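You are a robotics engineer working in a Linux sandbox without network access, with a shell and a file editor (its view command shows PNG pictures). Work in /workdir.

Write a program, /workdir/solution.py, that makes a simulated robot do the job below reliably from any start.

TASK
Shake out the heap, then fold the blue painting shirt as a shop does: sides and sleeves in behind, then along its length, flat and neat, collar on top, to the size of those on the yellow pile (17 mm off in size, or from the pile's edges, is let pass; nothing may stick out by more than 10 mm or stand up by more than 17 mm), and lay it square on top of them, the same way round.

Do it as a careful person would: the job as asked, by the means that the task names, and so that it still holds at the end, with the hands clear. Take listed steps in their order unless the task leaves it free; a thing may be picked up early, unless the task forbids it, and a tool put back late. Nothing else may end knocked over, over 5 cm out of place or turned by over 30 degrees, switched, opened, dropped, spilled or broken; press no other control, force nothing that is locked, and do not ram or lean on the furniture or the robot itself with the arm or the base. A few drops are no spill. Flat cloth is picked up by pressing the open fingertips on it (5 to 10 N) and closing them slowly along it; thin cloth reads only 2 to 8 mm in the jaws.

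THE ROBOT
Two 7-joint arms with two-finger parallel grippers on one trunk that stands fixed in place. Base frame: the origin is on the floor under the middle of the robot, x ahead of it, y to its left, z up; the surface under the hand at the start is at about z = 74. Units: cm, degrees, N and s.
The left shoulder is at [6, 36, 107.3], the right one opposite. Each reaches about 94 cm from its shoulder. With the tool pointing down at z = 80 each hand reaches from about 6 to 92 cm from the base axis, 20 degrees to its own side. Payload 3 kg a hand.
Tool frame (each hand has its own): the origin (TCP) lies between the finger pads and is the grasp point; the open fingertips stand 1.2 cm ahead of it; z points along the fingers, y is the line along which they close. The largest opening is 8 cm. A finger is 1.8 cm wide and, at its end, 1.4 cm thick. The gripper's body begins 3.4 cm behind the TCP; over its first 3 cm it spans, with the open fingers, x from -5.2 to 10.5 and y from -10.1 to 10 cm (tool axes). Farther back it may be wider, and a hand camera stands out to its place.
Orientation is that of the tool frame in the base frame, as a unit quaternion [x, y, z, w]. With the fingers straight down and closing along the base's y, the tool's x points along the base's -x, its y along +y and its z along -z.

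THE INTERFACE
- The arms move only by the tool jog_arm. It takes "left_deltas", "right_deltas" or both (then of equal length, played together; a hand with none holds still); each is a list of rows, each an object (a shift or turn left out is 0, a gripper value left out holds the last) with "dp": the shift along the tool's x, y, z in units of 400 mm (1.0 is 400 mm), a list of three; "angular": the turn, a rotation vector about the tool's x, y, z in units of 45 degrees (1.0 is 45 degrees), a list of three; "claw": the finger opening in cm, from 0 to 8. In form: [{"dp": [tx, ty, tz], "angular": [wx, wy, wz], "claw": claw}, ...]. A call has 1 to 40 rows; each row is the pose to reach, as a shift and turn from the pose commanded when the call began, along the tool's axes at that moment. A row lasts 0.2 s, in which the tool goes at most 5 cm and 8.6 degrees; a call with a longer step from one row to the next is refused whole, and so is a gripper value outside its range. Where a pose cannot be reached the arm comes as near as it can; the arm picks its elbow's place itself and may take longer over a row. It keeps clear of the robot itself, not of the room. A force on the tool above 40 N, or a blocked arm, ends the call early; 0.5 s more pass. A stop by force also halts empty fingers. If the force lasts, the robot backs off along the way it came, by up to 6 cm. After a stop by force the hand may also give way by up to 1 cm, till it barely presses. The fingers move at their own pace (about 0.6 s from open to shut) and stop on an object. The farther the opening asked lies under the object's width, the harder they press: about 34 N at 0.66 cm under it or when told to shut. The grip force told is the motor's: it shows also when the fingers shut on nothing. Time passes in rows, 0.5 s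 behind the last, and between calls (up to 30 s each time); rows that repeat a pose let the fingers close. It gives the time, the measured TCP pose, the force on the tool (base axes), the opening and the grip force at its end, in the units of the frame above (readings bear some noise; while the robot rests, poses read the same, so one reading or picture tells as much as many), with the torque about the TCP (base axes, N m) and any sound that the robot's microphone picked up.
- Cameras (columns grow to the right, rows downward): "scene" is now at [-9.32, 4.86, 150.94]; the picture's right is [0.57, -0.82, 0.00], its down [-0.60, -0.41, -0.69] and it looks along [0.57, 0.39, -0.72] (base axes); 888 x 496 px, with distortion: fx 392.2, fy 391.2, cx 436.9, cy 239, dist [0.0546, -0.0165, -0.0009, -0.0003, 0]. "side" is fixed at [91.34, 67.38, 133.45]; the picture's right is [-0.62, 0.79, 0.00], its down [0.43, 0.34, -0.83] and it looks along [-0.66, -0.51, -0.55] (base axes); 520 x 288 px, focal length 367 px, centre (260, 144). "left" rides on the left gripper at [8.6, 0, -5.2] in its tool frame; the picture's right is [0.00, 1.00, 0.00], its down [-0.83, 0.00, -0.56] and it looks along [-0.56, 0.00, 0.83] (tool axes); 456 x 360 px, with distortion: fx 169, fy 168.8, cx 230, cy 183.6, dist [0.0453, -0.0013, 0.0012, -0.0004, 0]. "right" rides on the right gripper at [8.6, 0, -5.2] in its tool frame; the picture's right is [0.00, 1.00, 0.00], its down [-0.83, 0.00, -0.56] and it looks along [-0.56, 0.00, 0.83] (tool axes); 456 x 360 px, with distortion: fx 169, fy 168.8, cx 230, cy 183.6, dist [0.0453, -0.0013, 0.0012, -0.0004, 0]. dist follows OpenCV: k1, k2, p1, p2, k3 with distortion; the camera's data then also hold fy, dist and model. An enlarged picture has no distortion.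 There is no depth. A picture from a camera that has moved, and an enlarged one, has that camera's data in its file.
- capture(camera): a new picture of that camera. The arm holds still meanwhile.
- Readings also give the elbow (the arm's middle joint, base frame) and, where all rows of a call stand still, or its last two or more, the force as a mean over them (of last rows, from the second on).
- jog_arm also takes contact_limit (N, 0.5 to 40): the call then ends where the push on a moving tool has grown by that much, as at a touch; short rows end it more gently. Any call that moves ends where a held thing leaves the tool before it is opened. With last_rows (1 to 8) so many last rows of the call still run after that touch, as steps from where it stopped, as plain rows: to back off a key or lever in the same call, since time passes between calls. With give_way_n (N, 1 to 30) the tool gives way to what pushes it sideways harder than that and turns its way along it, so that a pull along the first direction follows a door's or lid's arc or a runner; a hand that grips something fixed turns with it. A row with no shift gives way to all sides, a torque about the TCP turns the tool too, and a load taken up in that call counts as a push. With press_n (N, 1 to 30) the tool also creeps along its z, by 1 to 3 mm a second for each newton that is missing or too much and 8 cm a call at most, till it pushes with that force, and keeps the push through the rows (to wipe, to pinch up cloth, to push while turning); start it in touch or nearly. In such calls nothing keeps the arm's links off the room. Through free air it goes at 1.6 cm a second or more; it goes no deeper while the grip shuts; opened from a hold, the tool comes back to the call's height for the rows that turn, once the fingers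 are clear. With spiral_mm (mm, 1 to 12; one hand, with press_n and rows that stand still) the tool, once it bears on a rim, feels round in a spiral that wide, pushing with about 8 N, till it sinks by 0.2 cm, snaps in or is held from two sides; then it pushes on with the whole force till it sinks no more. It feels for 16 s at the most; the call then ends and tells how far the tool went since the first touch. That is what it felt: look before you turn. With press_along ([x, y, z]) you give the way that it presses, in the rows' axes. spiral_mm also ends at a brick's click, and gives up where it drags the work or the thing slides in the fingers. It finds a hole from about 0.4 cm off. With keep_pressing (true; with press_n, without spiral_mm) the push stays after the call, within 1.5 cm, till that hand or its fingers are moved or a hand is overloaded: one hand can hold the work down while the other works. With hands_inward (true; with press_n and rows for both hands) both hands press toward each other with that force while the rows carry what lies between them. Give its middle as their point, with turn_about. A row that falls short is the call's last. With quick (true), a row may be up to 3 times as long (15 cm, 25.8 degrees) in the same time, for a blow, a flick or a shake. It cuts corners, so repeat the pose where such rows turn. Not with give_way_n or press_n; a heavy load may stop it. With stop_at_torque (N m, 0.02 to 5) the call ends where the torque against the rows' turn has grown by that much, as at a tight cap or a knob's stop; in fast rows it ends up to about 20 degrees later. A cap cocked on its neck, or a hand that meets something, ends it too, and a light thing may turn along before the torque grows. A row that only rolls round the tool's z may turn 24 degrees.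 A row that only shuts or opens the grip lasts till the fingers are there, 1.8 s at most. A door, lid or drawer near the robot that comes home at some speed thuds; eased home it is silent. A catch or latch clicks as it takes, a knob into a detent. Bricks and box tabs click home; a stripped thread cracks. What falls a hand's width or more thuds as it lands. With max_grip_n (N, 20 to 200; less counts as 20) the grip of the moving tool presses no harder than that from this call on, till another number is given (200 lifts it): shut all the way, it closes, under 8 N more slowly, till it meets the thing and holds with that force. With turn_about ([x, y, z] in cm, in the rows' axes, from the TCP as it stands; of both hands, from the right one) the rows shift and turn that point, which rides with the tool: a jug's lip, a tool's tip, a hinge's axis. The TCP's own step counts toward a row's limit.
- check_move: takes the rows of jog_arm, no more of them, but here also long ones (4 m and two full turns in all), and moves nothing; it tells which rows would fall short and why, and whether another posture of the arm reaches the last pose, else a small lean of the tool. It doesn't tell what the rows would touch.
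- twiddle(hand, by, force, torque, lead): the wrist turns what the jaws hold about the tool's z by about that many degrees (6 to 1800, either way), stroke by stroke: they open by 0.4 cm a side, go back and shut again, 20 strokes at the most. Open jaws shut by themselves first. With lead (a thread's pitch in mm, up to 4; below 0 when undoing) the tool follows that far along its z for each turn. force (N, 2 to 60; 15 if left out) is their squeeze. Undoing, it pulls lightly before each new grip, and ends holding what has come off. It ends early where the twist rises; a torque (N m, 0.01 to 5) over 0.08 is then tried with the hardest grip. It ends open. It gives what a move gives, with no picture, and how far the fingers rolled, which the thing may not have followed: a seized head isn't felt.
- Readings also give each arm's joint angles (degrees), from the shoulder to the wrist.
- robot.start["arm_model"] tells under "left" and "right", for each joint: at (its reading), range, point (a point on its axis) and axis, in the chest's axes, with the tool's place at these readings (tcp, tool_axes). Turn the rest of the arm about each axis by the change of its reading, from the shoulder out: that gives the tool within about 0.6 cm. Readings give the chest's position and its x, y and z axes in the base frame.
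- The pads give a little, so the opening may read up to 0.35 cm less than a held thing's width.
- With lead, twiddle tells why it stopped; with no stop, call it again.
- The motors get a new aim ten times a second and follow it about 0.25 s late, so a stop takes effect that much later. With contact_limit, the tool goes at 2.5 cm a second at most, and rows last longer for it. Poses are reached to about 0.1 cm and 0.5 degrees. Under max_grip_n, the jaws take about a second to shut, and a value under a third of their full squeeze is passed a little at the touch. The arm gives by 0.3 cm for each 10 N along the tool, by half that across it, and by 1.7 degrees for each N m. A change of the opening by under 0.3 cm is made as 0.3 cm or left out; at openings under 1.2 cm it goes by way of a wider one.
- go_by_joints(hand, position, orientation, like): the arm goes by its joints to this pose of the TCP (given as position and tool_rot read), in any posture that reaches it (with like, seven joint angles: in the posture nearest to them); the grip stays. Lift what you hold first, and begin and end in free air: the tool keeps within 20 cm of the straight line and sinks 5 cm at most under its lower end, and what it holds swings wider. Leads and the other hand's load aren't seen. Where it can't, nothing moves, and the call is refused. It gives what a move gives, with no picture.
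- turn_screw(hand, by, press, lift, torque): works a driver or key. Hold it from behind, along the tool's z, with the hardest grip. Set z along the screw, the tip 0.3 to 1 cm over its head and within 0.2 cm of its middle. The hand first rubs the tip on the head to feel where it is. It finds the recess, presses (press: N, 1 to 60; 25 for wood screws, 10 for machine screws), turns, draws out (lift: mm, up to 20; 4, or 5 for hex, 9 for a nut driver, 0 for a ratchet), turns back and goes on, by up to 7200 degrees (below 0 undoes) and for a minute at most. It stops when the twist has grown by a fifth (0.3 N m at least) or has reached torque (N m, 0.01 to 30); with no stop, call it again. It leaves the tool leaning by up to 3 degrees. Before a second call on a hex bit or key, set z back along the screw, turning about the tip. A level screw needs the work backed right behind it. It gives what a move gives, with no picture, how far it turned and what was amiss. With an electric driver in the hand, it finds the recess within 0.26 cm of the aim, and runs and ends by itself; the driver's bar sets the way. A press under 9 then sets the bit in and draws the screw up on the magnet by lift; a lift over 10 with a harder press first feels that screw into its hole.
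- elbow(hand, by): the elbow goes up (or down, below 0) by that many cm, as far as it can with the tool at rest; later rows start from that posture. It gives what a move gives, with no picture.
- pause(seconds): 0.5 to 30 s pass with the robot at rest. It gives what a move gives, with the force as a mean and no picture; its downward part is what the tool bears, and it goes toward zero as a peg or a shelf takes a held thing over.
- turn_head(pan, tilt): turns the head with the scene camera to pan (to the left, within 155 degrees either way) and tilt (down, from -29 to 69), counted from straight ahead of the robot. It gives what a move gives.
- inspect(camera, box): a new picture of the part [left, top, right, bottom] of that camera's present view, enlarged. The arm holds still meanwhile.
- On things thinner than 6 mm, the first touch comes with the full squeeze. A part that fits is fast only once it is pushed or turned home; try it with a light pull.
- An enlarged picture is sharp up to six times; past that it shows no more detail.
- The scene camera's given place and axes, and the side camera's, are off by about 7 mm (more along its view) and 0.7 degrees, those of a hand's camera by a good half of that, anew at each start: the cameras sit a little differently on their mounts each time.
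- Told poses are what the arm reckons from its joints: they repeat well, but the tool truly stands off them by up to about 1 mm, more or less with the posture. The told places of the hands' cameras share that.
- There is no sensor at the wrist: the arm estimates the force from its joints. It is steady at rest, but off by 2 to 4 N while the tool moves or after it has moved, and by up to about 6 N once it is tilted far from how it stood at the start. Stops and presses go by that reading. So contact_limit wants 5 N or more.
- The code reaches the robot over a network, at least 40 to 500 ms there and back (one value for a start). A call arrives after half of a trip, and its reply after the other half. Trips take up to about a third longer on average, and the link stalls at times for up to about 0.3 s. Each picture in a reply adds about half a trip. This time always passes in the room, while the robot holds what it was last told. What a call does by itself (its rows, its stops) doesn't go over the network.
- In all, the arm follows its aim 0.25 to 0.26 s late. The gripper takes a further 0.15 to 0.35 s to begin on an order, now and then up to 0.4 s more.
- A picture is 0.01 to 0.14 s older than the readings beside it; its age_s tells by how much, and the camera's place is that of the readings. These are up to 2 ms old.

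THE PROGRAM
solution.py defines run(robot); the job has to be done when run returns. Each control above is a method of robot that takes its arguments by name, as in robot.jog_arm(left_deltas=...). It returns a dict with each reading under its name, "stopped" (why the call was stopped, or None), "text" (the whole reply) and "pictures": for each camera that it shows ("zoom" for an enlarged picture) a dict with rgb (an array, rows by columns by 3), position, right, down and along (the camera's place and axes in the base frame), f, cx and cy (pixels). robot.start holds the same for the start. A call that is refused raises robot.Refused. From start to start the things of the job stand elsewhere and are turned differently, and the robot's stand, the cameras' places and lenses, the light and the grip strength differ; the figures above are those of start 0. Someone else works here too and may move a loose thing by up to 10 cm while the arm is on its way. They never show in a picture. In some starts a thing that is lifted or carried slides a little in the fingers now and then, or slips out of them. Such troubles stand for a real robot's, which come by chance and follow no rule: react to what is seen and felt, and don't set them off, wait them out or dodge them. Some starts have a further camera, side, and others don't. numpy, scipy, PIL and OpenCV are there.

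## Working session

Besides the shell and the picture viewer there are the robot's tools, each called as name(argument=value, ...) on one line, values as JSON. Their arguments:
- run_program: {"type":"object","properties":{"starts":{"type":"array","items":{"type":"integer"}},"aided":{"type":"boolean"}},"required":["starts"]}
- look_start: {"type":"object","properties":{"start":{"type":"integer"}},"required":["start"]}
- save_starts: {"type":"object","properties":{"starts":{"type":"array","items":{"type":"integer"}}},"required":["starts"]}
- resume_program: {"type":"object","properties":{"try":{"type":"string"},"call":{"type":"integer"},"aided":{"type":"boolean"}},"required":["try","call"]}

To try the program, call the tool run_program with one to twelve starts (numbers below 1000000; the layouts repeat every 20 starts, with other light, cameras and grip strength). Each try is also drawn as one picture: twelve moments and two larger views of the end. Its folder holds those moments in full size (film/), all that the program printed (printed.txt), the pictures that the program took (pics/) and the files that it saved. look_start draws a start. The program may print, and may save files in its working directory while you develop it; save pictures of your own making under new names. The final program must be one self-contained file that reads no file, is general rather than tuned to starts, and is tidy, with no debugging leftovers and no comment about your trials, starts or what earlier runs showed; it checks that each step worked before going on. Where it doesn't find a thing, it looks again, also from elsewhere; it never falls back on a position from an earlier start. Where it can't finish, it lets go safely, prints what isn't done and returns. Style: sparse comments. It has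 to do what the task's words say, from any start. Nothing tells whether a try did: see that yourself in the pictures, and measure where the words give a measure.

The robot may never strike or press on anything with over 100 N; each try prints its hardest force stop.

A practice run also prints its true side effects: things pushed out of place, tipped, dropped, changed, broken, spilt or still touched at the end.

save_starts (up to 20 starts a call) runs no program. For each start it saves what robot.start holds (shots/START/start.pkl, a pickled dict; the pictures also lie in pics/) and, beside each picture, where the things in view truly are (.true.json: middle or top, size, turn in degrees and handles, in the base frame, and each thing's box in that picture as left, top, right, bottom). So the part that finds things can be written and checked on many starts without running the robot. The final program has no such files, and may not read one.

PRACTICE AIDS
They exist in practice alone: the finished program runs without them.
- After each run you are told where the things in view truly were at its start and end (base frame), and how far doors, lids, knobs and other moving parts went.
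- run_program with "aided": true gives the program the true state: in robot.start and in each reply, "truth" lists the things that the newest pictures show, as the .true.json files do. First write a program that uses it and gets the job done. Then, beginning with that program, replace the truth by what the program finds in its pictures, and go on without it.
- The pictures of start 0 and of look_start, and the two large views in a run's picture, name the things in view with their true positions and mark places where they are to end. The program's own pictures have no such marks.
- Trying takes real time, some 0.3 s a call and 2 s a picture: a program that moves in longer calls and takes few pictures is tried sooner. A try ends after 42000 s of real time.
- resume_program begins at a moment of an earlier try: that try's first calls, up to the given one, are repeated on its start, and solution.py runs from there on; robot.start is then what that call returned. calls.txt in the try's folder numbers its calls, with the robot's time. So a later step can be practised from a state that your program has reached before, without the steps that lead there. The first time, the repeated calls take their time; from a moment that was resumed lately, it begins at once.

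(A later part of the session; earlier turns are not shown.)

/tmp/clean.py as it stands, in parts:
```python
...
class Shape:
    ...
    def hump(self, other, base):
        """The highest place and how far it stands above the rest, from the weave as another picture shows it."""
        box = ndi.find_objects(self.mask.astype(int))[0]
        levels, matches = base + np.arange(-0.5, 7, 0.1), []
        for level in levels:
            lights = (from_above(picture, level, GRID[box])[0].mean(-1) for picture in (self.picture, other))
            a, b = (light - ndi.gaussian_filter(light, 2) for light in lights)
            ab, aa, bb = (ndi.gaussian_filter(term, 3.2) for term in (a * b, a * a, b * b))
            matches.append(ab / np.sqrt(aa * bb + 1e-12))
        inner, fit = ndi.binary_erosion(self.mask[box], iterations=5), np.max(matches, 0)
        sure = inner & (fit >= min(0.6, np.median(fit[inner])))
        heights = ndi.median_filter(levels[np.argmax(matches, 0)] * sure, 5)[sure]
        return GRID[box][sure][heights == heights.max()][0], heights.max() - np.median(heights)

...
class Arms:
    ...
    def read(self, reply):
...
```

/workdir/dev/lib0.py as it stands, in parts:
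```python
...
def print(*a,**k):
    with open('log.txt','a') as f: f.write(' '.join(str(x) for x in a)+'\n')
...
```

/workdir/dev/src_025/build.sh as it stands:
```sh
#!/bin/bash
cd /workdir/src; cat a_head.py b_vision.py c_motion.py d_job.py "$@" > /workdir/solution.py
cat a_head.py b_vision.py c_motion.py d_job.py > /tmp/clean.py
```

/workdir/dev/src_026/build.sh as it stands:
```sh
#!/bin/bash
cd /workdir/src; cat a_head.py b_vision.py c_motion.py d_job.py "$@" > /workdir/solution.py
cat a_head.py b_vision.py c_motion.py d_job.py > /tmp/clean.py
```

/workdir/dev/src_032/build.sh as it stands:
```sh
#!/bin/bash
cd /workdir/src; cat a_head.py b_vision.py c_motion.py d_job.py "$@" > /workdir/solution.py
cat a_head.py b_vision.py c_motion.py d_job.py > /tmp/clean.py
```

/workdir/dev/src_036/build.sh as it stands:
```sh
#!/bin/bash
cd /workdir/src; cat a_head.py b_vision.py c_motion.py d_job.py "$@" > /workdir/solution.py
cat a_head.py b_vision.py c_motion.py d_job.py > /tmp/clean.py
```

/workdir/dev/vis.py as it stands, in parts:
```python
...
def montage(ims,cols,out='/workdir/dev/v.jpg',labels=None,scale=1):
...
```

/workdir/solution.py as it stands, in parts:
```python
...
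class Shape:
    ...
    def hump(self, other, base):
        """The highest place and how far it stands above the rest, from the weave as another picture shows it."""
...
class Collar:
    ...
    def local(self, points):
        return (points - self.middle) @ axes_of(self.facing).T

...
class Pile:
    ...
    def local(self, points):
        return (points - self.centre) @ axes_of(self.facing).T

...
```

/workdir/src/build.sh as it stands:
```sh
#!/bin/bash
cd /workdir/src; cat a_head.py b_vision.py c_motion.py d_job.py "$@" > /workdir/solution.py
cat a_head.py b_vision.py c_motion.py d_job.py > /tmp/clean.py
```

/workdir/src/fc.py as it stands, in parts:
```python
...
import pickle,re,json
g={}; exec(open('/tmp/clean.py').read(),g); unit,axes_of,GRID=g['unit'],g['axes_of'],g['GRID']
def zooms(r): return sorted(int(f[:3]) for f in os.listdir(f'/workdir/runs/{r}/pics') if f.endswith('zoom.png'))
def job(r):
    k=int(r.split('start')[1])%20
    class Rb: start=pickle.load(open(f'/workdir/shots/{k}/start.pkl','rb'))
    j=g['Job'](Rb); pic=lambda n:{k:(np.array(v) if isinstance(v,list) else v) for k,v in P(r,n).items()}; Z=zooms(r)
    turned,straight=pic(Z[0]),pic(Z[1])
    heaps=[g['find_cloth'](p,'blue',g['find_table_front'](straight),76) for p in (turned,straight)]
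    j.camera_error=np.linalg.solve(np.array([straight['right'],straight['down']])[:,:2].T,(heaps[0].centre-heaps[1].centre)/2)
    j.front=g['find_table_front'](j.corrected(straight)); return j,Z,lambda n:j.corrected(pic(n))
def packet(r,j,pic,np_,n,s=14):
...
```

run_program(starts=[137,140,145,146,148,149,150,151,152,154])

```text
start 137: the program ran to its end; ended at 700 s after 201 calls; force stops 0; side effects: none; picture: runs/038_start137/film.png
truly, at the start (base frame, cm): blue painting shirt middle [56.6, 37.7, 77.0], its own corners (two of the hem, then the upper outer ends) [[63.7, 38.5, 74.2], [58.2, 37.9, 74.1], [53.0, 47.9, 74.1], [62.6, 30.2, 74.1]], the middle of its top edge [48.0, 40.4, 74.4], 20% lying open; folded yellow painting shirt middle [62.8, 8.9, 77.1], turned -67.0 degrees; folded yellow painting shirt middle [63.6, 9.6, 75.0], turned -70.0 degrees; orange paint pan middle [54.0, -19.5, 74.7], turned -89.0 degrees; teal paint pan middle [60.5, -19.5, 74.7], turned -86.0 degrees; beige paint pan middle [54.0, -24.7, 74.7], turned -87.0 degrees; brown paint pan middle [67.0, -19.5, 74.7], turned -92.0 degrees; pink paint pan middle [60.5, -24.7, 74.7], turned -93.0 degrees; yellow paint pan middle [67.0, -24.7, 74.7], turned -90.0 degrees; purple paint pan middle [73.5, -19.5, 74.7], turned -89.0 degrees; blue paint pan middle [54.0, -29.9, 74.7], turned -94.0 degrees
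truly, at the end (base frame, cm): blue painting shirt middle [52.2, 39.6, 74.3], its own corners (two of the hem, then the upper outer ends) [[32.3, 56.6, 71.7], [32.5, 27.7, 68.9], [59.4, 18.4, 74.5], [60.8, 52.7, 74.4]], the middle of its top edge [71.3, 37.1, 74.2], 81% lying open; folded yellow painting shirt middle [62.8, 8.9, 77.1], turned -67.0 degrees; folded yellow painting shirt middle [63.6, 9.6, 75.0], turned -70.0 degrees; brown paint pan middle [67.0, -19.5, 74.7], turned -92.0 degrees; teal paint pan middle [60.5, -19.5, 74.7], turned -86.0 degrees; purple paint pan middle [73.5, -19.5, 74.7], turned -89.0 degrees; orange paint pan middle [54.0, -19.5, 74.7], turned -89.0 degrees; yellow paint pan middle [67.0, -24.7, 74.7], turned -90.0 degrees; pink paint pan middle [60.5, -24.7, 74.7], turned -93.0 degrees; green paint pan middle [73.5, -24.7, 74.7], turned -87.0 degrees; beige paint pan middle [54.0, -24.7, 74.7], turned -87.0 degrees; picture ledge middle [60.5, 87.2, 74.8], turned 0.0 degrees; black paint pan middle [67.0, -29.9, 74.7], turned -88.0 degrees; grey paint pan middle [60.5, -29.9, 74.7], turned -91.0 degrees
Trying again, as a layer sticks out of the folded shirt.
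Not done: the shirt could not be laid out.

start 140: the program ran to its end; ended at 282 s after 94 calls; force stops 0; side effects: none; picture: runs/038_start140/film.png
truly, at the start (base frame, cm): blue painting shirt middle [56.6, 37.7, 77.0], its own corners (two of the hem, then the upper outer ends) [[63.7, 38.5, 74.2], [58.2, 37.9, 74.1], [53.0, 47.9, 74.1], [62.6, 30.2, 74.1]], the middle of its top edge [48.0, 40.4, 74.4], 20% lying open; folded yellow painting shirt middle [59.2, 10.1, 77.1], turned -67.0 degrees; folded yellow painting shirt middle [60.0, 10.8, 75.0], turned -70.0 degrees; teal paint pan middle [60.5, -19.5, 74.7], turned -86.0 degrees; brown paint pan middle [67.0, -19.5, 74.7], turned -92.0 degrees; orange paint pan middle [54.0, -19.5, 74.7], turned -89.0 degrees; purple paint pan middle [73.5, -19.5, 74.7], turned -89.0 degrees
truly, at the end (base frame, cm): blue painting shirt middle [58.9, 10.1, 79.3], its own corners (two of the hem, then the upper outer ends) [[61.1, 20.9, 78.5], [67.3, 10.1, 78.6], [61.9, 12.8, 78.7], [67.2, 11.8, 79.1]], the middle of its top edge [69.9, 13.3, 78.3], 29% lying open; grey paint pan middle [60.5, -29.9, 74.7], turned -91.0 degrees; pink paint pan middle [60.5, -24.7, 74.7], turned -93.0 degrees; blue paint pan middle [54.0, -29.9, 74.7], turned -94.0 degrees; beige paint pan middle [54.0, -24.7, 74.7], turned -87.0 degrees; black paint pan middle [67.0, -29.9, 74.7], turned -88.0 degrees; yellow paint pan middle [67.0, -24.7, 74.7], turned -90.0 degrees; teal paint pan middle [60.5, -19.5, 74.7], turned -86.0 degrees; orange paint pan middle [54.0, -19.5, 74.7], turned -89.0 degrees; folded yellow painting shirt middle [59.2, 10.1, 77.1], turned -67.0 degrees; brown paint pan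 middle [67.0, -19.5, 74.7], turned -92.0 degrees; red paint pan middle [73.5, -29.9, 74.7], turned -94.0 degrees; green paint pan middle [73.5, -24.7, 74.7], turned -87.0 degrees; folded yellow painting shirt middle [60.0, 10.8, 75.0], turned -70.0 degrees; purple paint pan middle [73.5, -19.5, 74.7], turned -89.0 degrees; keeper bar middle [54.0, -47.5, 75.3], turned -90.0 degrees
The folded shirt lies on the pile.

start 145: the program ran to its end; ended at 291 s after 92 calls; force stops 0; side effects: none; picture: runs/038_start145/film.png
truly, at the start (base frame, cm): blue painting shirt middle [56.6, 37.7, 77.0], its own corners (two of the hem, then the upper outer ends) [[63.7, 38.5, 74.2], [58.2, 37.9, 74.1], [53.0, 47.9, 74.1], [62.6, 30.2, 74.1]], the middle of its top edge [48.0, 40.4, 74.4], 20% lying open; folded yellow painting shirt middle [63.9, 7.5, 77.1], turned -87.0 degrees; folded yellow painting shirt middle [65.0, 8.1, 75.0], turned -89.0 degrees; orange paint pan middle [54.0, -19.5, 74.7], turned -89.0 degrees; teal paint pan middle [60.5, -19.5, 74.7], turned -86.0 degrees; beige paint pan middle [54.0, -24.7, 74.7], turned -87.0 degrees
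truly, at the end (base frame, cm): blue painting shirt middle [62.7, 7.6, 79.4], its own corners (two of the hem, then the upper outer ends) [[69.2, 12.7, 78.8], [70.2, 5.6, 78.7], [66.7, 13.6, 79.3], [68.7, 3.8, 80.2]], the middle of its top edge [74.2, 8.3, 78.3], 28% lying open; grey paint pan middle [60.5, -29.9, 74.7], turned -91.0 degrees; pink paint pan middle [60.5, -24.7, 74.7], turned -93.0 degrees; blue paint pan middle [54.0, -29.9, 74.7], turned -94.0 degrees; beige paint pan middle [54.0, -24.7, 74.7], turned -87.0 degrees; black paint pan middle [67.0, -29.9, 74.7], turned -88.0 degrees; yellow paint pan middle [67.0, -24.7, 74.7], turned -90.0 degrees; teal paint pan middle [60.5, -19.5, 74.7], turned -86.0 degrees; orange paint pan middle [54.0, -19.5, 74.7], turned -89.0 degrees; brown paint pan middle [67.0, -19.5, 74.7], turned -92.0 degrees; folded yellow painting shirt middle [63.9, 7.5, 77.1], turned -87.0 degrees; red paint pan middle [73.5, -29.9, 74.7], turned -94.0 degrees; green paint pan middle [73.5, -24.7, 74.7], turned -87.0 degrees; folded yellow painting shirt middle [65.0, 8.1, 75.0], turned -89.0 degrees; purple paint pan middle [73.5, -19.5, 74.7], turned -89.0 degrees; keeper bar middle [54.0, -47.5, 75.3], turned -90.0 degrees
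The folded shirt lies on the pile.

start 146: the program ran to its end; ended at 306 s after 100 calls; force stops 0; side effects: none; picture: runs/038_start146/film.png
truly, at the start (base frame, cm): blue painting shirt middle [56.6, 37.7, 77.0], its own corners (two of the hem, then the upper outer ends) [[63.7, 38.5, 74.2], [58.2, 37.9, 74.1], [53.0, 47.9, 74.1], [62.6, 30.2, 74.1]], the middle of its top edge [48.0, 40.4, 74.4], 20% lying open; folded yellow painting shirt middle [51.2, 1.6, 77.1], turned -101.0 degrees; folded yellow painting shirt middle [52.2, 1.5, 75.0], turned -104.0 degrees; orange paint pan middle [54.0, -19.5, 74.7], turned -89.0 degrees; teal paint pan middle [60.5, -19.5, 74.7], turned -86.0 degrees; beige paint pan middle [54.0, -24.7, 74.7], turned -87.0 degrees; brown paint pan middle [67.0, -19.5, 74.7], turned -92.0 degrees
truly, at the end (base frame, cm): blue painting shirt middle [50.7, 1.7, 79.3], its own corners (two of the hem, then the upper outer ends) [[58.7, 7.1, 79.3], [57.5, -6.1, 78.4], [56.4, 5.1, 79.0], [56.8, -4.2, 79.5]], the middle of its top edge [62.0, -0.7, 78.3], 29% lying open; grey paint pan middle [60.5, -29.9, 74.7], turned -91.0 degrees; pink paint pan middle [60.5, -24.7, 74.7], turned -93.0 degrees; blue paint pan middle [54.0, -29.9, 74.7], turned -94.0 degrees; beige paint pan middle [54.0, -24.7, 74.7], turned -87.0 degrees; black paint pan middle [67.0, -29.9, 74.7], turned -88.0 degrees; yellow paint pan middle [67.0, -24.7, 74.7], turned -90.0 degrees; teal paint pan middle [60.5, -19.5, 74.7], turned -86.0 degrees; orange paint pan middle [54.0, -19.5, 74.7], turned -89.0 degrees; folded yellow painting shirt middle [51.2, 1.6, 77.1], turned -101.0 degrees; brown paint pan middle [67.0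, -19.5, 74.7], turned -92.0 degrees; red paint pan middle [73.5, -29.9, 74.7], turned -94.0 degrees; green paint pan middle [73.5, -24.7, 74.7], turned -87.0 degrees; folded yellow painting shirt middle [52.2, 1.5, 75.0], turned -104.0 degrees; purple paint pan middle [73.5, -19.5, 74.7], turned -89.0 degrees; keeper bar middle [54.0, -47.5, 75.3], turned -90.0 degrees
The folded shirt lies on the pile.

start 148: the program ran to its end; ended at 302 s after 91 calls; force stops 0; side effects: none; picture: runs/038_start148/film.png
truly, at the start (base frame, cm): blue painting shirt middle [58.3, 40.3, 77.0], its own corners (two of the hem, then the upper outer ends) [[51.3, 39.5, 74.2], [56.8, 40.1, 74.1], [62.0, 30.1, 74.1], [52.4, 47.8, 74.1]], the middle of its top edge [67.0, 37.6, 74.4], 20% lying open; folded yellow painting shirt middle [58.3, 9.6, 77.1], turned -107.0 degrees; folded yellow painting shirt middle [59.3, 9.8, 75.0], turned -110.0 degrees; orange paint pan middle [54.0, -19.5, 74.7], turned -89.0 degrees; teal paint pan middle [60.5, -19.5, 74.7], turned -86.0 degrees; beige paint pan middle [54.0, -24.7, 74.7], turned -87.0 degrees; brown paint pan middle [67.0, -19.5, 74.7], turned -92.0 degrees; pink paint pan middle [60.5, -24.7, 74.7], turned -93.0 degrees; blue paint pan middle [54.0, -29.9, 74.7], turned -94.0 degrees; yellow paint pan middle [67.0, -24.7, 74.7], turned -90.0 degrees
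truly, at the end (base frame, cm): blue painting shirt middle [57.3, 10.6, 79.3], its own corners (two of the hem, then the upper outer ends) [[65.8, 14.8, 78.7], [62.4, 4.3, 78.4], [65.5, 12.0, 78.3], [64.3, 5.7, 78.9]], the middle of its top edge [68.8, 8.0, 78.3], 30% lying open; grey paint pan middle [60.5, -29.9, 74.7], turned -91.0 degrees; pink paint pan middle [60.5, -24.7, 74.7], turned -93.0 degrees; blue paint pan middle [54.0, -29.9, 74.7], turned -94.0 degrees; beige paint pan middle [54.0, -24.7, 74.7], turned -87.0 degrees; black paint pan middle [67.0, -29.9, 74.7], turned -88.0 degrees; yellow paint pan middle [67.0, -24.7, 74.7], turned -90.0 degrees; teal paint pan middle [60.5, -19.5, 74.7], turned -86.0 degrees; orange paint pan middle [54.0, -19.5, 74.7], turned -89.0 degrees; brown paint pan middle [67.0, -19.5, 74.7], turned -92.0 degrees; folded yellow painting shirt middle [58.3, 9.6, 77.1], turned -107.0 degrees; red paint pan middle [73.5, -29.9, 74.7], turned -94.0 degrees; green paint pan middle [73.5, -24.7, 74.7], turned -87.0 degrees; folded yellow painting shirt middle [59.3, 9.8, 75.0], turned -110.0 degrees; purple paint pan middle [73.5, -19.5, 74.7], turned -89.0 degrees; keeper bar middle [54.0, -47.5, 75.3], turned -90.0 degrees
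The folded shirt lies on the pile.

start 149: the program ran to its end; ended at 702 s after 202 calls; force stops 0; side effects: none; picture: runs/038_start149/film.png
truly, at the start (base frame, cm): blue painting shirt middle [56.6, 37.7, 77.0], its own corners (two of the hem, then the upper outer ends) [[63.7, 38.5, 74.2], [58.2, 37.9, 74.1], [53.0, 47.9, 74.1], [62.6, 30.2, 74.1]], the middle of its top edge [48.0, 40.4, 74.4], 20% lying open; folded yellow painting shirt middle [68.7, 7.2, 77.1], turned -106.0 degrees; folded yellow painting shirt middle [69.6, 7.2, 75.0], turned -108.0 degrees; orange paint pan middle [54.0, -19.5, 74.7], turned -89.0 degrees; teal paint pan middle [60.5, -19.5, 74.7], turned -86.0 degrees
truly, at the end (base frame, cm): blue painting shirt middle [49.5, 48.1, 75.5], its own corners (two of the hem, then the upper outer ends) [[43.9, 29.1, 74.2], [41.4, 42.2, 74.2], [47.5, 65.6, 74.7], [54.4, 47.3, 74.1]], the middle of its top edge [57.4, 60.3, 75.7], 41% lying open; grey paint pan middle [60.5, -29.9, 74.7], turned -91.0 degrees; pink paint pan middle [60.5, -24.7, 74.7], turned -93.0 degrees; blue paint pan middle [54.0, -29.9, 74.7], turned -94.0 degrees; beige paint pan middle [54.0, -24.7, 74.7], turned -87.0 degrees; black paint pan middle [67.0, -29.9, 74.7], turned -88.0 degrees; yellow paint pan middle [67.0, -24.7, 74.7], turned -90.0 degrees; teal paint pan middle [60.5, -19.5, 74.7], turned -86.0 degrees; orange paint pan middle [54.0, -19.5, 74.7], turned -89.0 degrees; brown paint pan middle [67.0, -19.5, 74.7], turned -92.0 degrees; red paint pan middle [73.5, -29.9, 74.7], turned -94.0 degrees; green paint pan middle [73.5, -24.7, 74.7], turned -87.0 degrees; purple paint pan middle [73.5, -19.5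, 74.7], turned -89.0 degrees; keeper bar middle [54.0, -47.5, 75.3], turned -90.0 degrees; walnut palette block middle [66.5, -47.5, 75.9], turned -90.0 degrees; bar rest middle [54.0, -47.5, 74.4], turned -90.0 degrees
Trying again, as a layer sticks out of the folded shirt.
Trying again, as the left hand fell short.
Not done: the shirt could not be laid out.

start 150: the program ran to its end; ended at 283 s after 90 calls; force stops 0; side effects: none; picture: runs/038_start150/film.png
truly, at the start (base frame, cm): blue painting shirt middle [58.4, 40.3, 77.0], its own corners (two of the hem, then the upper outer ends) [[51.3, 39.5, 74.2], [56.8, 40.1, 74.1], [62.0, 30.1, 74.1], [52.4, 47.8, 74.1]], the middle of its top edge [67.0, 37.6, 74.4], 20% lying open; folded yellow painting shirt middle [62.6, 5.8, 77.1], turned -85.0 degrees; folded yellow painting shirt middle [63.8, 6.5, 75.0], turned -88.0 degrees; orange paint pan middle [54.0, -19.5, 74.7], turned -89.0 degrees; teal paint pan middle [60.5, -19.5, 74.7], turned -86.0 degrees; beige paint pan middle [54.0, -24.7, 74.7], turned -87.0 degrees; brown paint pan middle [67.0, -19.5, 74.7], turned -92.0 degrees
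truly, at the end (base frame, cm): blue painting shirt middle [61.6, 5.3, 79.4], its own corners (two of the hem, then the upper outer ends) [[70.5, 8.3, 79.2], [69.2, 3.5, 78.5], [66.9, 9.9, 79.2], [66.7, 0.7, 80.4]], the middle of its top edge [73.1, 5.0, 78.3], 27% lying open; grey paint pan middle [60.5, -29.9, 74.7], turned -91.0 degrees; pink paint pan middle [60.5, -24.7, 74.7], turned -93.0 degrees; blue paint pan middle [54.0, -29.9, 74.7], turned -94.0 degrees; beige paint pan middle [54.0, -24.7, 74.7], turned -87.0 degrees; black paint pan middle [67.0, -29.9, 74.7], turned -88.0 degrees; yellow paint pan middle [67.0, -24.7, 74.7], turned -90.0 degrees; teal paint pan middle [60.5, -19.5, 74.7], turned -86.0 degrees; orange paint pan middle [54.0, -19.5, 74.7], turned -89.0 degrees; folded yellow painting shirt middle [62.6, 5.8, 77.1], turned -85.0 degrees; brown paint pan middle [67.0, -19.5, 74.7], turned -92.0 degrees; red paint pan middle [73.5, -29.9, 74.7], turned -94.0 degrees; green paint pan middle [73.5, -24.7, 74.7], turned -87.0 degrees; folded yellow painting shirt middle [63.8, 6.5, 75.0], turned -88.0 degrees; purple paint pan middle [73.5, -19.5, 74.7], turned -89.0 degrees; keeper bar middle [54.0, -47.5, 75.3], turned -90.0 degrees
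The folded shirt lies on the pile.

start 151: the program ran to its end; ended at 711 s after 206 calls; force stops 0; side effects: none; picture: runs/038_start151/film.png
truly, at the start (base frame, cm): blue painting shirt middle [56.6, 37.8, 77.0], its own corners (two of the hem, then the upper outer ends) [[63.7, 38.6, 74.2], [58.2, 37.9, 74.1], [53.0, 47.9, 74.1], [62.6, 30.2, 74.1]], the middle of its top edge [48.0, 40.4, 74.4], 20% lying open; folded yellow painting shirt middle [64.4, 0.3, 77.1], turned -87.0 degrees; folded yellow painting shirt middle [65.6, 0.9, 75.0], turned -89.0 degrees; orange paint pan middle [54.0, -19.5, 74.7], turned -89.0 degrees; teal paint pan middle [60.5, -19.5, 74.7], turned -86.0 degrees; beige paint pan middle [54.0, -24.7, 74.7], turned -87.0 degrees; brown paint pan middle [67.0, -19.5, 74.7], turned -92.0 degrees; pink paint pan middle [60.5, -24.7, 74.7], turned -93.0 degrees; blue paint pan middle [54.0, -29.9, 74.7], turned -94.0 degrees; yellow paint pan middle [67.0, -24.7, 74.7], turned -90.0 degrees; purple paint pan middle [73.5, -19.5, 74.7], turned -89.0 degrees
truly, at the end (base frame, cm): blue painting shirt middle [63.6, 0.0, 79.3], its own corners (two of the hem, then the upper outer ends) [[70.8, 4.5, 78.8], [71.5, -1.0, 78.6], [68.7, 5.1, 79.2], [69.6, -4.4, 79.8]], the middle of its top edge [75.2, 0.4, 78.3], 28% lying open; grey paint pan middle [60.5, -29.9, 74.7], turned -91.0 degrees; pink paint pan middle [60.5, -24.7, 74.7], turned -93.0 degrees; blue paint pan middle [54.0, -29.9, 74.7], turned -94.0 degrees; beige paint pan middle [54.0, -24.7, 74.7], turned -87.0 degrees; black paint pan middle [67.0, -29.9, 74.7], turned -88.0 degrees; yellow paint pan middle [67.0, -24.7, 74.7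], turned -90.0 degrees; teal paint pan middle [60.5, -19.5, 74.7], turned -86.0 degrees; orange paint pan middle [54.0, -19.5, 74.7], turned -89.0 degrees; folded yellow painting shirt middle [64.5, 0.3, 77.1], turned -87.0 degrees; brown paint pan middle [67.0, -19.5, 74.7], turned -92.0 degrees; red paint pan middle [73.5, -29.9, 74.7], turned -94.0 degrees; green paint pan middle [73.5, -24.7, 74.7], turned -87.0 degrees; folded yellow painting shirt middle [65.6, 0.9, 75.0], turned -89.0 degrees; purple paint pan middle [73.5, -19.5, 74.7], turned -89.0 degrees; keeper bar middle [54.0, -47.5, 75.3], turned -90.0 degrees
Trying again, as the folded shirt does not lie flat.
The folded shirt lies on the pile.

start 152: the program ran to its end; ended at 287 s after 95 calls; force stops 0; side effects: none; picture: runs/038_start152/film.png
truly, at the start (base frame, cm): blue painting shirt middle [56.6, 37.7, 77.0], its own corners (two of the hem, then the upper outer ends) [[63.7, 38.5, 74.2], [58.2, 37.9, 74.1], [53.0, 47.9, 74.1], [62.6, 30.2, 74.1]], the middle of its top edge [48.0, 40.4, 74.4], 20% lying open; folded yellow painting shirt middle [51.5, 1.3, 77.1], turned -97.0 degrees; folded yellow painting shirt middle [52.5, 1.0, 75.0], turned -100.0 degrees; orange paint pan middle [54.0, -19.5, 74.7], turned -89.0 degrees; teal paint pan middle [60.5, -19.5, 74.7], turned -86.0 degrees; brown paint pan middle [67.0, -19.5, 74.7], turned -92.0 degrees; beige paint pan middle [54.0, -24.7, 74.7], turned -87.0 degrees; pink paint pan middle [60.5, -24.7, 74.7], turned -93.0 degrees; purple paint pan middle [73.5, -19.5, 74.7], turned -89.0 degrees; yellow paint pan middle [67.0, -24.7, 74.7], turned -90.0 degrees
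truly, at the end (base frame, cm): blue painting shirt middle [50.5, 1.4, 79.3], its own corners (two of the hem, then the upper outer ends) [[60.1, 3.1, 78.7], [56.7, -3.7, 79.2], [55.3, 1.3, 78.7], [54.9, -4.0, 80.0]], the middle of its top edge [61.7, 0.5, 78.3], 28% lying open; grey paint pan middle [60.5, -29.9, 74.7], turned -91.0 degrees; pink paint pan middle [60.5, -24.7, 74.7], turned -93.0 degrees; blue paint pan middle [54.0, -29.9, 74.7], turned -94.0 degrees; beige paint pan middle [54.0, -24.7, 74.7], turned -87.0 degrees; black paint pan middle [67.0, -29.9, 74.7], turned -88.0 degrees; yellow paint pan middle [67.0, -24.7, 74.7], turned -90.0 degrees; teal paint pan middle [60.5, -19.5, 74.7], turned -86.0 degrees; orange paint pan middle [54.0, -19.5, 74.7], turned -89.0 degrees; brown paint pan middle [67.0, -19.5, 74.7], turned -92.0 degrees; folded yellow painting shirt middle [51.5, 1.3, 77.1], turned -97.0 degrees; red paint pan middle [73.5, -29.9, 74.7], turned -94.0 degrees; green paint pan middle [73.5, -24.7, 74.7], turned -87.0 degrees; folded yellow painting shirt middle [52.5, 1.0, 75.0], turned -100.0 degrees; purple paint pan middle [73.5, -19.5, 74.7], turned -89.0 degrees; keeper bar middle [54.0, -47.5, 75.3], turned -90.0 degrees
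The folded shirt lies on the pile.

start 154: the program ran to its end; ended at 708 s after 191 calls; force stops 0; side effects: none; picture: runs/038_start154/film.png
truly, at the start (base frame, cm): blue painting shirt middle [56.6, 37.7, 77.0], its own corners (two of the hem, then the upper outer ends) [[63.7, 38.5, 74.2], [58.2, 37.9, 74.1], [53.0, 47.9, 74.1], [62.6, 30.2, 74.1]], the middle of its top edge [48.0, 40.4, 74.4], 20% lying open; folded yellow painting shirt middle [62.4, 2.2, 77.1], turned -91.0 degrees; folded yellow painting shirt middle [63.4, 2.4, 75.0], turned -94.0 degrees; orange paint pan middle [54.0, -19.5, 74.7], turned -89.0 degrees; teal paint pan middle [60.5, -19.5, 74.7], turned -86.0 degrees; brown paint pan middle [67.0, -19.5, 74.7], turned -92.0 degrees; beige paint pan middle [54.0, -24.7, 74.7], turned -87.0 degrees; pink paint pan middle [60.5, -24.7, 74.7], turned -93.0 degrees; purple paint pan middle [73.5, -19.5, 74.7], turned -89.0 degrees; yellow paint pan middle [67.0, -24.7, 74.7], turned -90.0 degrees
truly, at the end (base frame, cm): blue painting shirt middle [48.6, 47.6, 75.6], its own corners (two of the hem, then the upper outer ends) [[45.3, 33.7, 75.1], [41.2, 35.6, 74.5], [55.7, 58.2, 75.4], [50.9, 51.8, 74.1]], the middle of its top edge [49.6, 61.4, 75.6], 34% lying open; grey paint pan middle [60.5, -29.9, 74.7], turned -91.0 degrees; pink paint pan middle [60.5, -24.7, 74.7], turned -93.0 degrees; blue paint pan middle [54.0, -29.9, 74.7], turned -94.0 degrees; beige paint pan middle [54.0, -24.7, 74.7], turned -87.0 degrees; black paint pan middle [67.0, -29.9, 74.7], turned -88.0 degrees; yellow paint pan middle [67.0, -24.7, 74.7], turned -90.0 degrees; teal paint pan middle [60.5, -19.5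, 74.7], turned -86.0 degrees; orange paint pan middle [54.0, -19.5, 74.7], turned -89.0 degrees; brown paint pan middle [67.0, -19.5, 74.7], turned -92.0 degrees; red paint pan middle [73.5, -29.9, 74.7], turned -94.0 degrees; green paint pan middle [73.5, -24.7, 74.7], turned -87.0 degrees; purple paint pan middle [73.5, -19.5, 74.7], turned -89.0 degrees; keeper bar middle [54.0, -47.5, 75.3], turned -90.0 degrees; walnut palette block middle [66.5, -47.5, 75.9], turned -90.0 degrees; bar rest middle [54.0, -47.5, 74.4], turned -90.0 degrees
Trying again, as a move was refused: row 1 steps farther than a row can; nothing moved.
Trying again, as a layer sticks out of the folded shirt.
Not done: the shirt could not be laid out.
```

```bash
cd /workdir; src/keep.sh $(cd runs; ls -d 038*); cd src; ./build.sh; grep -n "^TIME" ../solution.py; stat -c '%y %n' ../runs/038*/printed.txt | cut -c12-19,36-; cat > t35.py <<'EOF'
"""Every look at a packet on the pile: python3 t35.py runs..."""
from fc import *
ims=[];lab=[]
for r in sys.argv[1:]:
    j,Z,pic=job(r); n0=None; prev=None
    for n in Z:
        p=pic(n)
        if p['position'][2]>113: continue
        y=g['find_cloth'](p,'yellow',j.front,76.05,300)
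        if y:
            if not y.cut_off: n0=n
            continue
        if prev and 5<p['position'][1]-pic(prev)['position'][1]<12 and n-prev<5:
            f=g['find_cloth'](pic(prev),'blue',j.front,79.55); h,rise=f.hump(p,78.05); pl=g['Pile'](g['find_cloth'](pic(n0),'yellow',j.front,76.05),78.05)
            print('      rise %.1f at'%rise,pl.local(h).round(1)); lab[-1]+=' rise %.1f'%rise; continue
        ims.append(packet(r,j,pic,n0,n,s=10)); lab.append(f'{r[-3:]} p{n}'); prev=n
montage(ims,6,labels=lab)
EOF
python3 t35.py $(cd ../runs; ls -d 038*)
```

```text
17:TIME_LIMIT = 1800
18:TIME_TO_REFOLD = 450
09:44:10 ../runs/038_start137/printed.txt
08:25:16 ../runs/038_start140/printed.txt
08:25:17 ../runs/038_start145/printed.txt
08:24:52 ../runs/038_start146/printed.txt
08:23:55 ../runs/038_start148/printed.txt
09:46:55 ../runs/038_start149/printed.txt
08:26:37 ../runs/038_start150/printed.txt
09:40:53 ../runs/038_start151/printed.txt
08:19:15 ../runs/038_start152/printed.txt
09:46:31 ../runs/038_start154/printed.txt
038_start137 116 size 23.0 x 18.6 beyond collar 0.4 fold -0.3 left -0.2 right -0.1 step 0.3 turn 1.9 | pile 22.8 x 18.9
038_start137 121 size 23.1 x 19.2 beyond collar 0.8 fold -0.6 left 0.3 right -0.1 step 0.9 turn 1.7 | pile 22.8 x 18.9
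038_start140 116 size 22.5 x 20.2 beyond collar -0.1 fold -0.2 left 0.9 right 0.5 step 0.6 turn 1.0 | pile 22.9 x 19.0
038_start140 121 size 22.6 x 20.1 beyond collar 0.2 fold -0.5 left 1.0 right 0.2 step 0.5 turn 2.6 | pile 22.9 x 19.0
      rise 0.9 at [0.8 0.8]
038_start145 116 size 23.3 x 19.0 beyond collar 0.2 fold 0.1 left 0.4 right -0.4 step 0.3 turn 2.5 | pile 23.0 x 19.0
038_start145 121 size 23.3 x 19.1 beyond collar 0.2 fold 0.2 left 0.7 right -0.5 step 0.4 turn 2.2 | pile 23.0 x 19.0
      rise 0.7 at [-4.8 -1.2]
038_start146 117 size 23.0 x 19.5 beyond collar -0.1 fold 0.2 left 0.0 right 0.6 step 0.4 turn -0.6 | pile 23.1 x 19.1
038_start146 122 size 23.0 x 19.5 beyond collar 0.1 fold -0.0 left 0.0 right 0.6 step 0.4 turn -0.1 | pile 23.1 x 19.1
      rise 0.8 at [-4.4  6.3]
038_start146 128 size 23.1 x 19.4 beyond collar 0.0 fold 0.2 left -0.0 right 0.5 step 0.4 turn -0.2 | pile 23.1 x 19.1
      rise 0.7 at [-4.9  5.8]
038_start148 114 size 24.1 x 20.1 beyond collar 0.2 fold 1.1 left 1.2 right 0.0 step 0.2 turn 2.9 | pile 23.6 x 19.6
038_start148 119 size 23.9 x 20.1 beyond collar 0.1 fold 0.8 left 1.3 right -0.1 step 0.2 turn 2.3 | pile 23.6 x 19.6
      rise 0.9 at [-5.1  6.7]
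038_start149 148 size 22.9 x 20.5 beyond collar -0.1 fold 0.1 left 1.4 right 0.2 step 1.6 turn -0.0 | pile 23.1 x 19.2
038_start150 111 size 23.3 x 18.3 beyond collar -0.0 fold 0.5 left -0.8 right 0.2 step 0.4 turn -2.8 | pile 23.2 x 19.2
038_start150 116 size 23.3 x 18.5 beyond collar 0.0 fold 0.4 left -0.9 right 0.4 step 0.3 turn -3.5 | pile 23.2 x 19.2
      rise 1.0 at [ 1.6 -3.8]
038_start151 115 size 23.0 x 19.1 beyond collar -0.1 fold 0.2 left -0.1 right 0.3 step 0.4 turn -0.5 | pile 23.4 x 19.3
038_start151 120 size 23.1 x 19.2 beyond collar 0.0 fold 0.2 left 0.1 right 0.2 step 0.2 turn -0.1 | pile 23.4 x 19.3
      rise 4.0 at [-10.3   4.9]
038_start151 127 size 23.1 x 19.1 beyond collar 0.0 fold 0.2 left 0.1 right 0.2 step 0.2 turn 0.5 | pile 23.4 x 19.3
      rise 4.3 at [-10.5   4.5]
038_start151 132 size 23.2 x 19.2 beyond collar 0.0 fold 0.3 left 0.1 right 0.2 step 0.2 turn 0.4 | pile 23.4 x 19.3
      rise 3.9 at [-10.5   5.1]
038_start151 243 size 22.7 x 19.1 beyond collar -0.3 fold 0.2 left -0.6 right 0.8 step 0.4 turn -1.8 | pile 23.4 x 19.3
038_start151 247 size 22.8 x 19.3 beyond collar -0.2 fold 0.2 left -0.2 right 0.6 step 0.2 turn -1.0 | pile 23.4 x 19.3
      rise 0.7 at [-9.6  5.9]
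038_start152 117 size 22.9 x 19.1 beyond collar -0.2 fold 0.2 left -0.5 right 0.7 step 0.2 turn -2.3 | pile 23.4 x 19.3
038_start152 122 size 23.4 x 19.6 beyond collar 0.1 fold 0.3 left 0.1 right 0.6 step 0.5 turn -3.3 | pile 23.4 x 19.3
      rise 0.7 at [ 2.2 -0.4]
038_start154 152 size 23.0 x 20.7 beyond collar 0.1 fold 0.1 left 0.7 right 1.1 step 2.5 turn 0.5 | pile 23.2 x 19.2
```

View /workdir/dev/v.jpg

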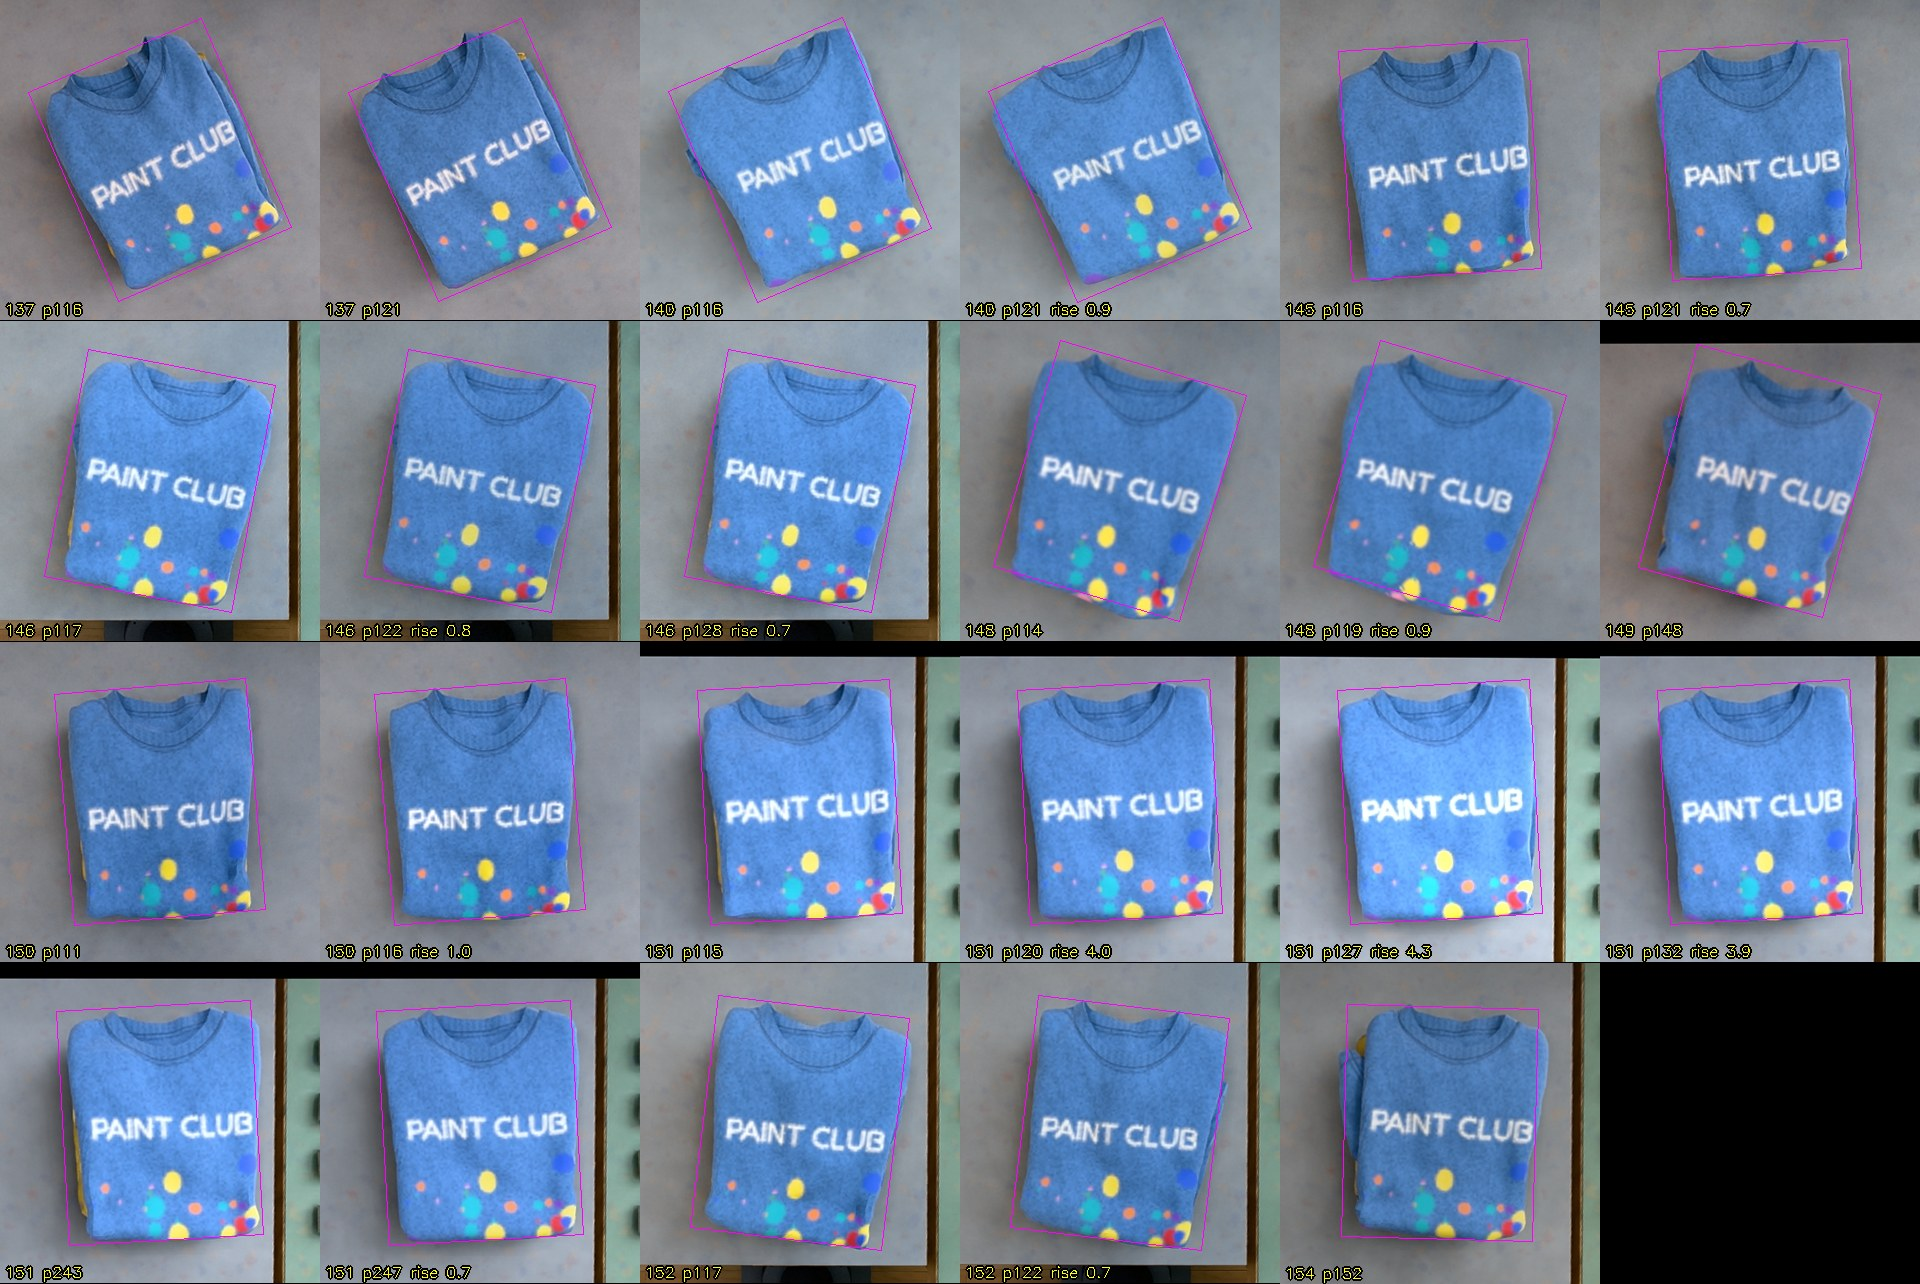

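```bash
cd /workdir/src; cat > t36.py <<'EOF'
"""Old and new height measure on all saved pairs."""
from fc import *
src=open('/tmp/clean.py').read()
old='light - ndi.gaussian_filter(light, 2) for light in lights'; assert old in src
V={'old':src,'along':src.replace(old,'light - ndi.gaussian_filter1d(light, 2) for light in lights')}
V['along+med']=V['along'].replace("* sure, 5)[sure]","* sure, 7)[sure]")
G={}
for k,s in V.items(): G[k]={}; exec(s,G[k])
for r in sys.argv[1:]:
    j,Z,pic=job(r); n0=prev=None
    for n in Z:
        p=pic(n)
        if p['position'][2]>113: continue
        y=g['find_cloth'](p,'yellow',j.front,76.05,300)
        if y:
            if not y.cut_off: n0=n
            continue
        if prev and 5<abs(p['position'][1]-pic(prev)['position'][1])<12 and n-prev<5 and pic(prev)['f']<300:
            pl=g['Pile'](g['find_cloth'](pic(n0),'yellow',j.front,76.05),78.05); s=''
            for k,h in G.items():
                out=[h['find_cloth'](pic(prev),'blue',j.front,top+1.5).hump(p,top) for top in (77.75,78.15)]
                s+=' | %s %.1f %.1f %s'%(k,out[0][1],out[1][1],pl.local(out[1][0]).round().astype(int))
            print(r[-7:],n,s,flush=True); prev=None; continue
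        prev=n
EOF
(timeout 400 python3 t36.py $(cd ../runs; ls -d 038*) 031_start26 033_start58 033_start60 > /tmp/a.txt 2>&1 &  timeout 400 python3 t36.py $(cd ../runs; ls -d 037*) 035_start78 034_start88 > /tmp/b.txt 2>&1; wait); cat /tmp/a.txt /tmp/b.txt
```

```text
tart140 123  | old 0.9 0.9 [1 1] | along 0.9 0.9 [1 1] | along+med 0.8 0.8 [-2  7]
tart145 123  | old 0.7 0.7 [-5 -1] | along 0.7 0.7 [-4 -1] | along+med 0.7 0.7 [-4 -1]
tart146 124  | old 0.8 0.8 [-4  6] | along 0.8 0.8 [-5  6] | along+med 0.7 0.7 [-6  6]
tart146 130  | old 0.7 0.7 [-5  6] | along 0.7 0.7 [-6  6] | along+med 0.7 0.7 [-6  6]
tart148 121  | old 0.9 0.9 [-5  7] | along 0.9 0.9 [-5  7] | along+med 0.8 0.8 [-6  6]
tart150 118  | old 1.0 1.0 [ 2 -4] | along 1.0 1.0 [ 2 -4] | along+med 0.9 0.9 [ 1 -2]
tart151 123  | old 4.0 4.0 [-10   5] | along 2.2 2.2 [-4 -8] | along+med 2.0 2.0 [-4 -8]
tart151 129  | old 2.3 4.3 [-10   5] | along 2.3 2.3 [-3 -8] | along+med 2.0 2.0 [-3 -8]
tart151 134  | old 3.9 3.9 [-10   5] | along 2.2 2.2 [-4 -8] | along+med 2.2 2.2 [-4 -8]
tart151 251  | old 0.7 0.7 [-10   6] | along 0.7 0.7 [-9  6] | along+med 0.7 0.7 [-9  6]
tart152 124  | old 0.7 0.7 [2 0] | along 0.7 0.7 [2 0] | along+med 0.7 0.7 [2 0]
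start26 126  | old 1.2 1.2 [-1  6] | along 1.2 1.2 [-1  6] | along+med 1.2 1.2 [-1  6]
start58 129  | old 1.1 1.1 [-1 -1] | along 1.1 1.1 [-1 -1] | along+med 1.1 1.1 [-1 -1]
start60 182  | old 1.0 1.0 [-9  2] | along 1.1 1.1 [-8  2] | along+med 1.0 1.0 [-9  2]
tart116 121  | old 3.1 3.4 [-10   4] | along 0.7 0.7 [ 1 -4] | along+med 0.7 0.7 [ 1 -3]
tart116 126  | old 3.0 3.5 [-11   5] | along 0.6 0.6 [-2  6] | along+med 0.6 0.6 [-1  6]
tart116 132  | old 0.8 0.7 [ 1 -3] | along 0.8 0.7 [ 1 -3] | along+med 0.8 0.7 [ 1 -3]
tart117 314  | old 0.7 0.7 [-2  1] | along 0.7 0.7 [-2  1] | along+med 0.7 0.7 [2 0]
tart118 121  | old 0.8 0.8 [1 2] | along 0.8 0.8 [1 2] | along+med 0.7 0.7 [0 4]
tart119 119  | old 1.0 1.0 [ 2 -1] | along 0.9 0.9 [ 2 -3] | along+med 0.9 0.9 [ 3 -3]
tart120 155  | old 0.9 0.9 [ 2 -4] | along 0.9 0.9 [ 2 -4] | along+med 0.9 0.9 [ 2 -5]
tart121 118  | old 0.7 0.7 [3 4] | along 0.7 0.7 [2 4] | along+med 0.7 0.7 [2 4]
tart122 143  | old 0.8 0.8 [-3 -1] | along 0.8 0.8 [-3  0] | along+med 0.8 0.8 [-2 -1]
tart123 121  | old 0.9 0.8 [-3 -1] | along 0.9 0.8 [-2 -1] | along+med 0.9 0.8 [-2 -1]
tart133 154  | old 0.7 0.7 [-10  -3] | along 0.7 0.7 [-10  -3] | along+med 0.7 0.7 [-10  -3]
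tart134 296  | old 0.7 0.7 [ 2 -1] | along 0.7 0.7 [ 2 -2] | along+med 0.6 0.6 [-10   7]
tart135 133  | old 1.3 1.2 [-7  7] | along 1.3 1.2 [-7  7] | along+med 1.2 1.2 [-7  7]
start78 138  | old 1.1 1.1 [-4  4] | along 1.0 1.0 [-5  4] | along+med 1.0 1.0 [-4  4]
start88 130  | old 1.1 1.1 [-4  7] | along 1.1 1.1 [-4  7] | along+med 1.1 1.1 [-4  7]
```

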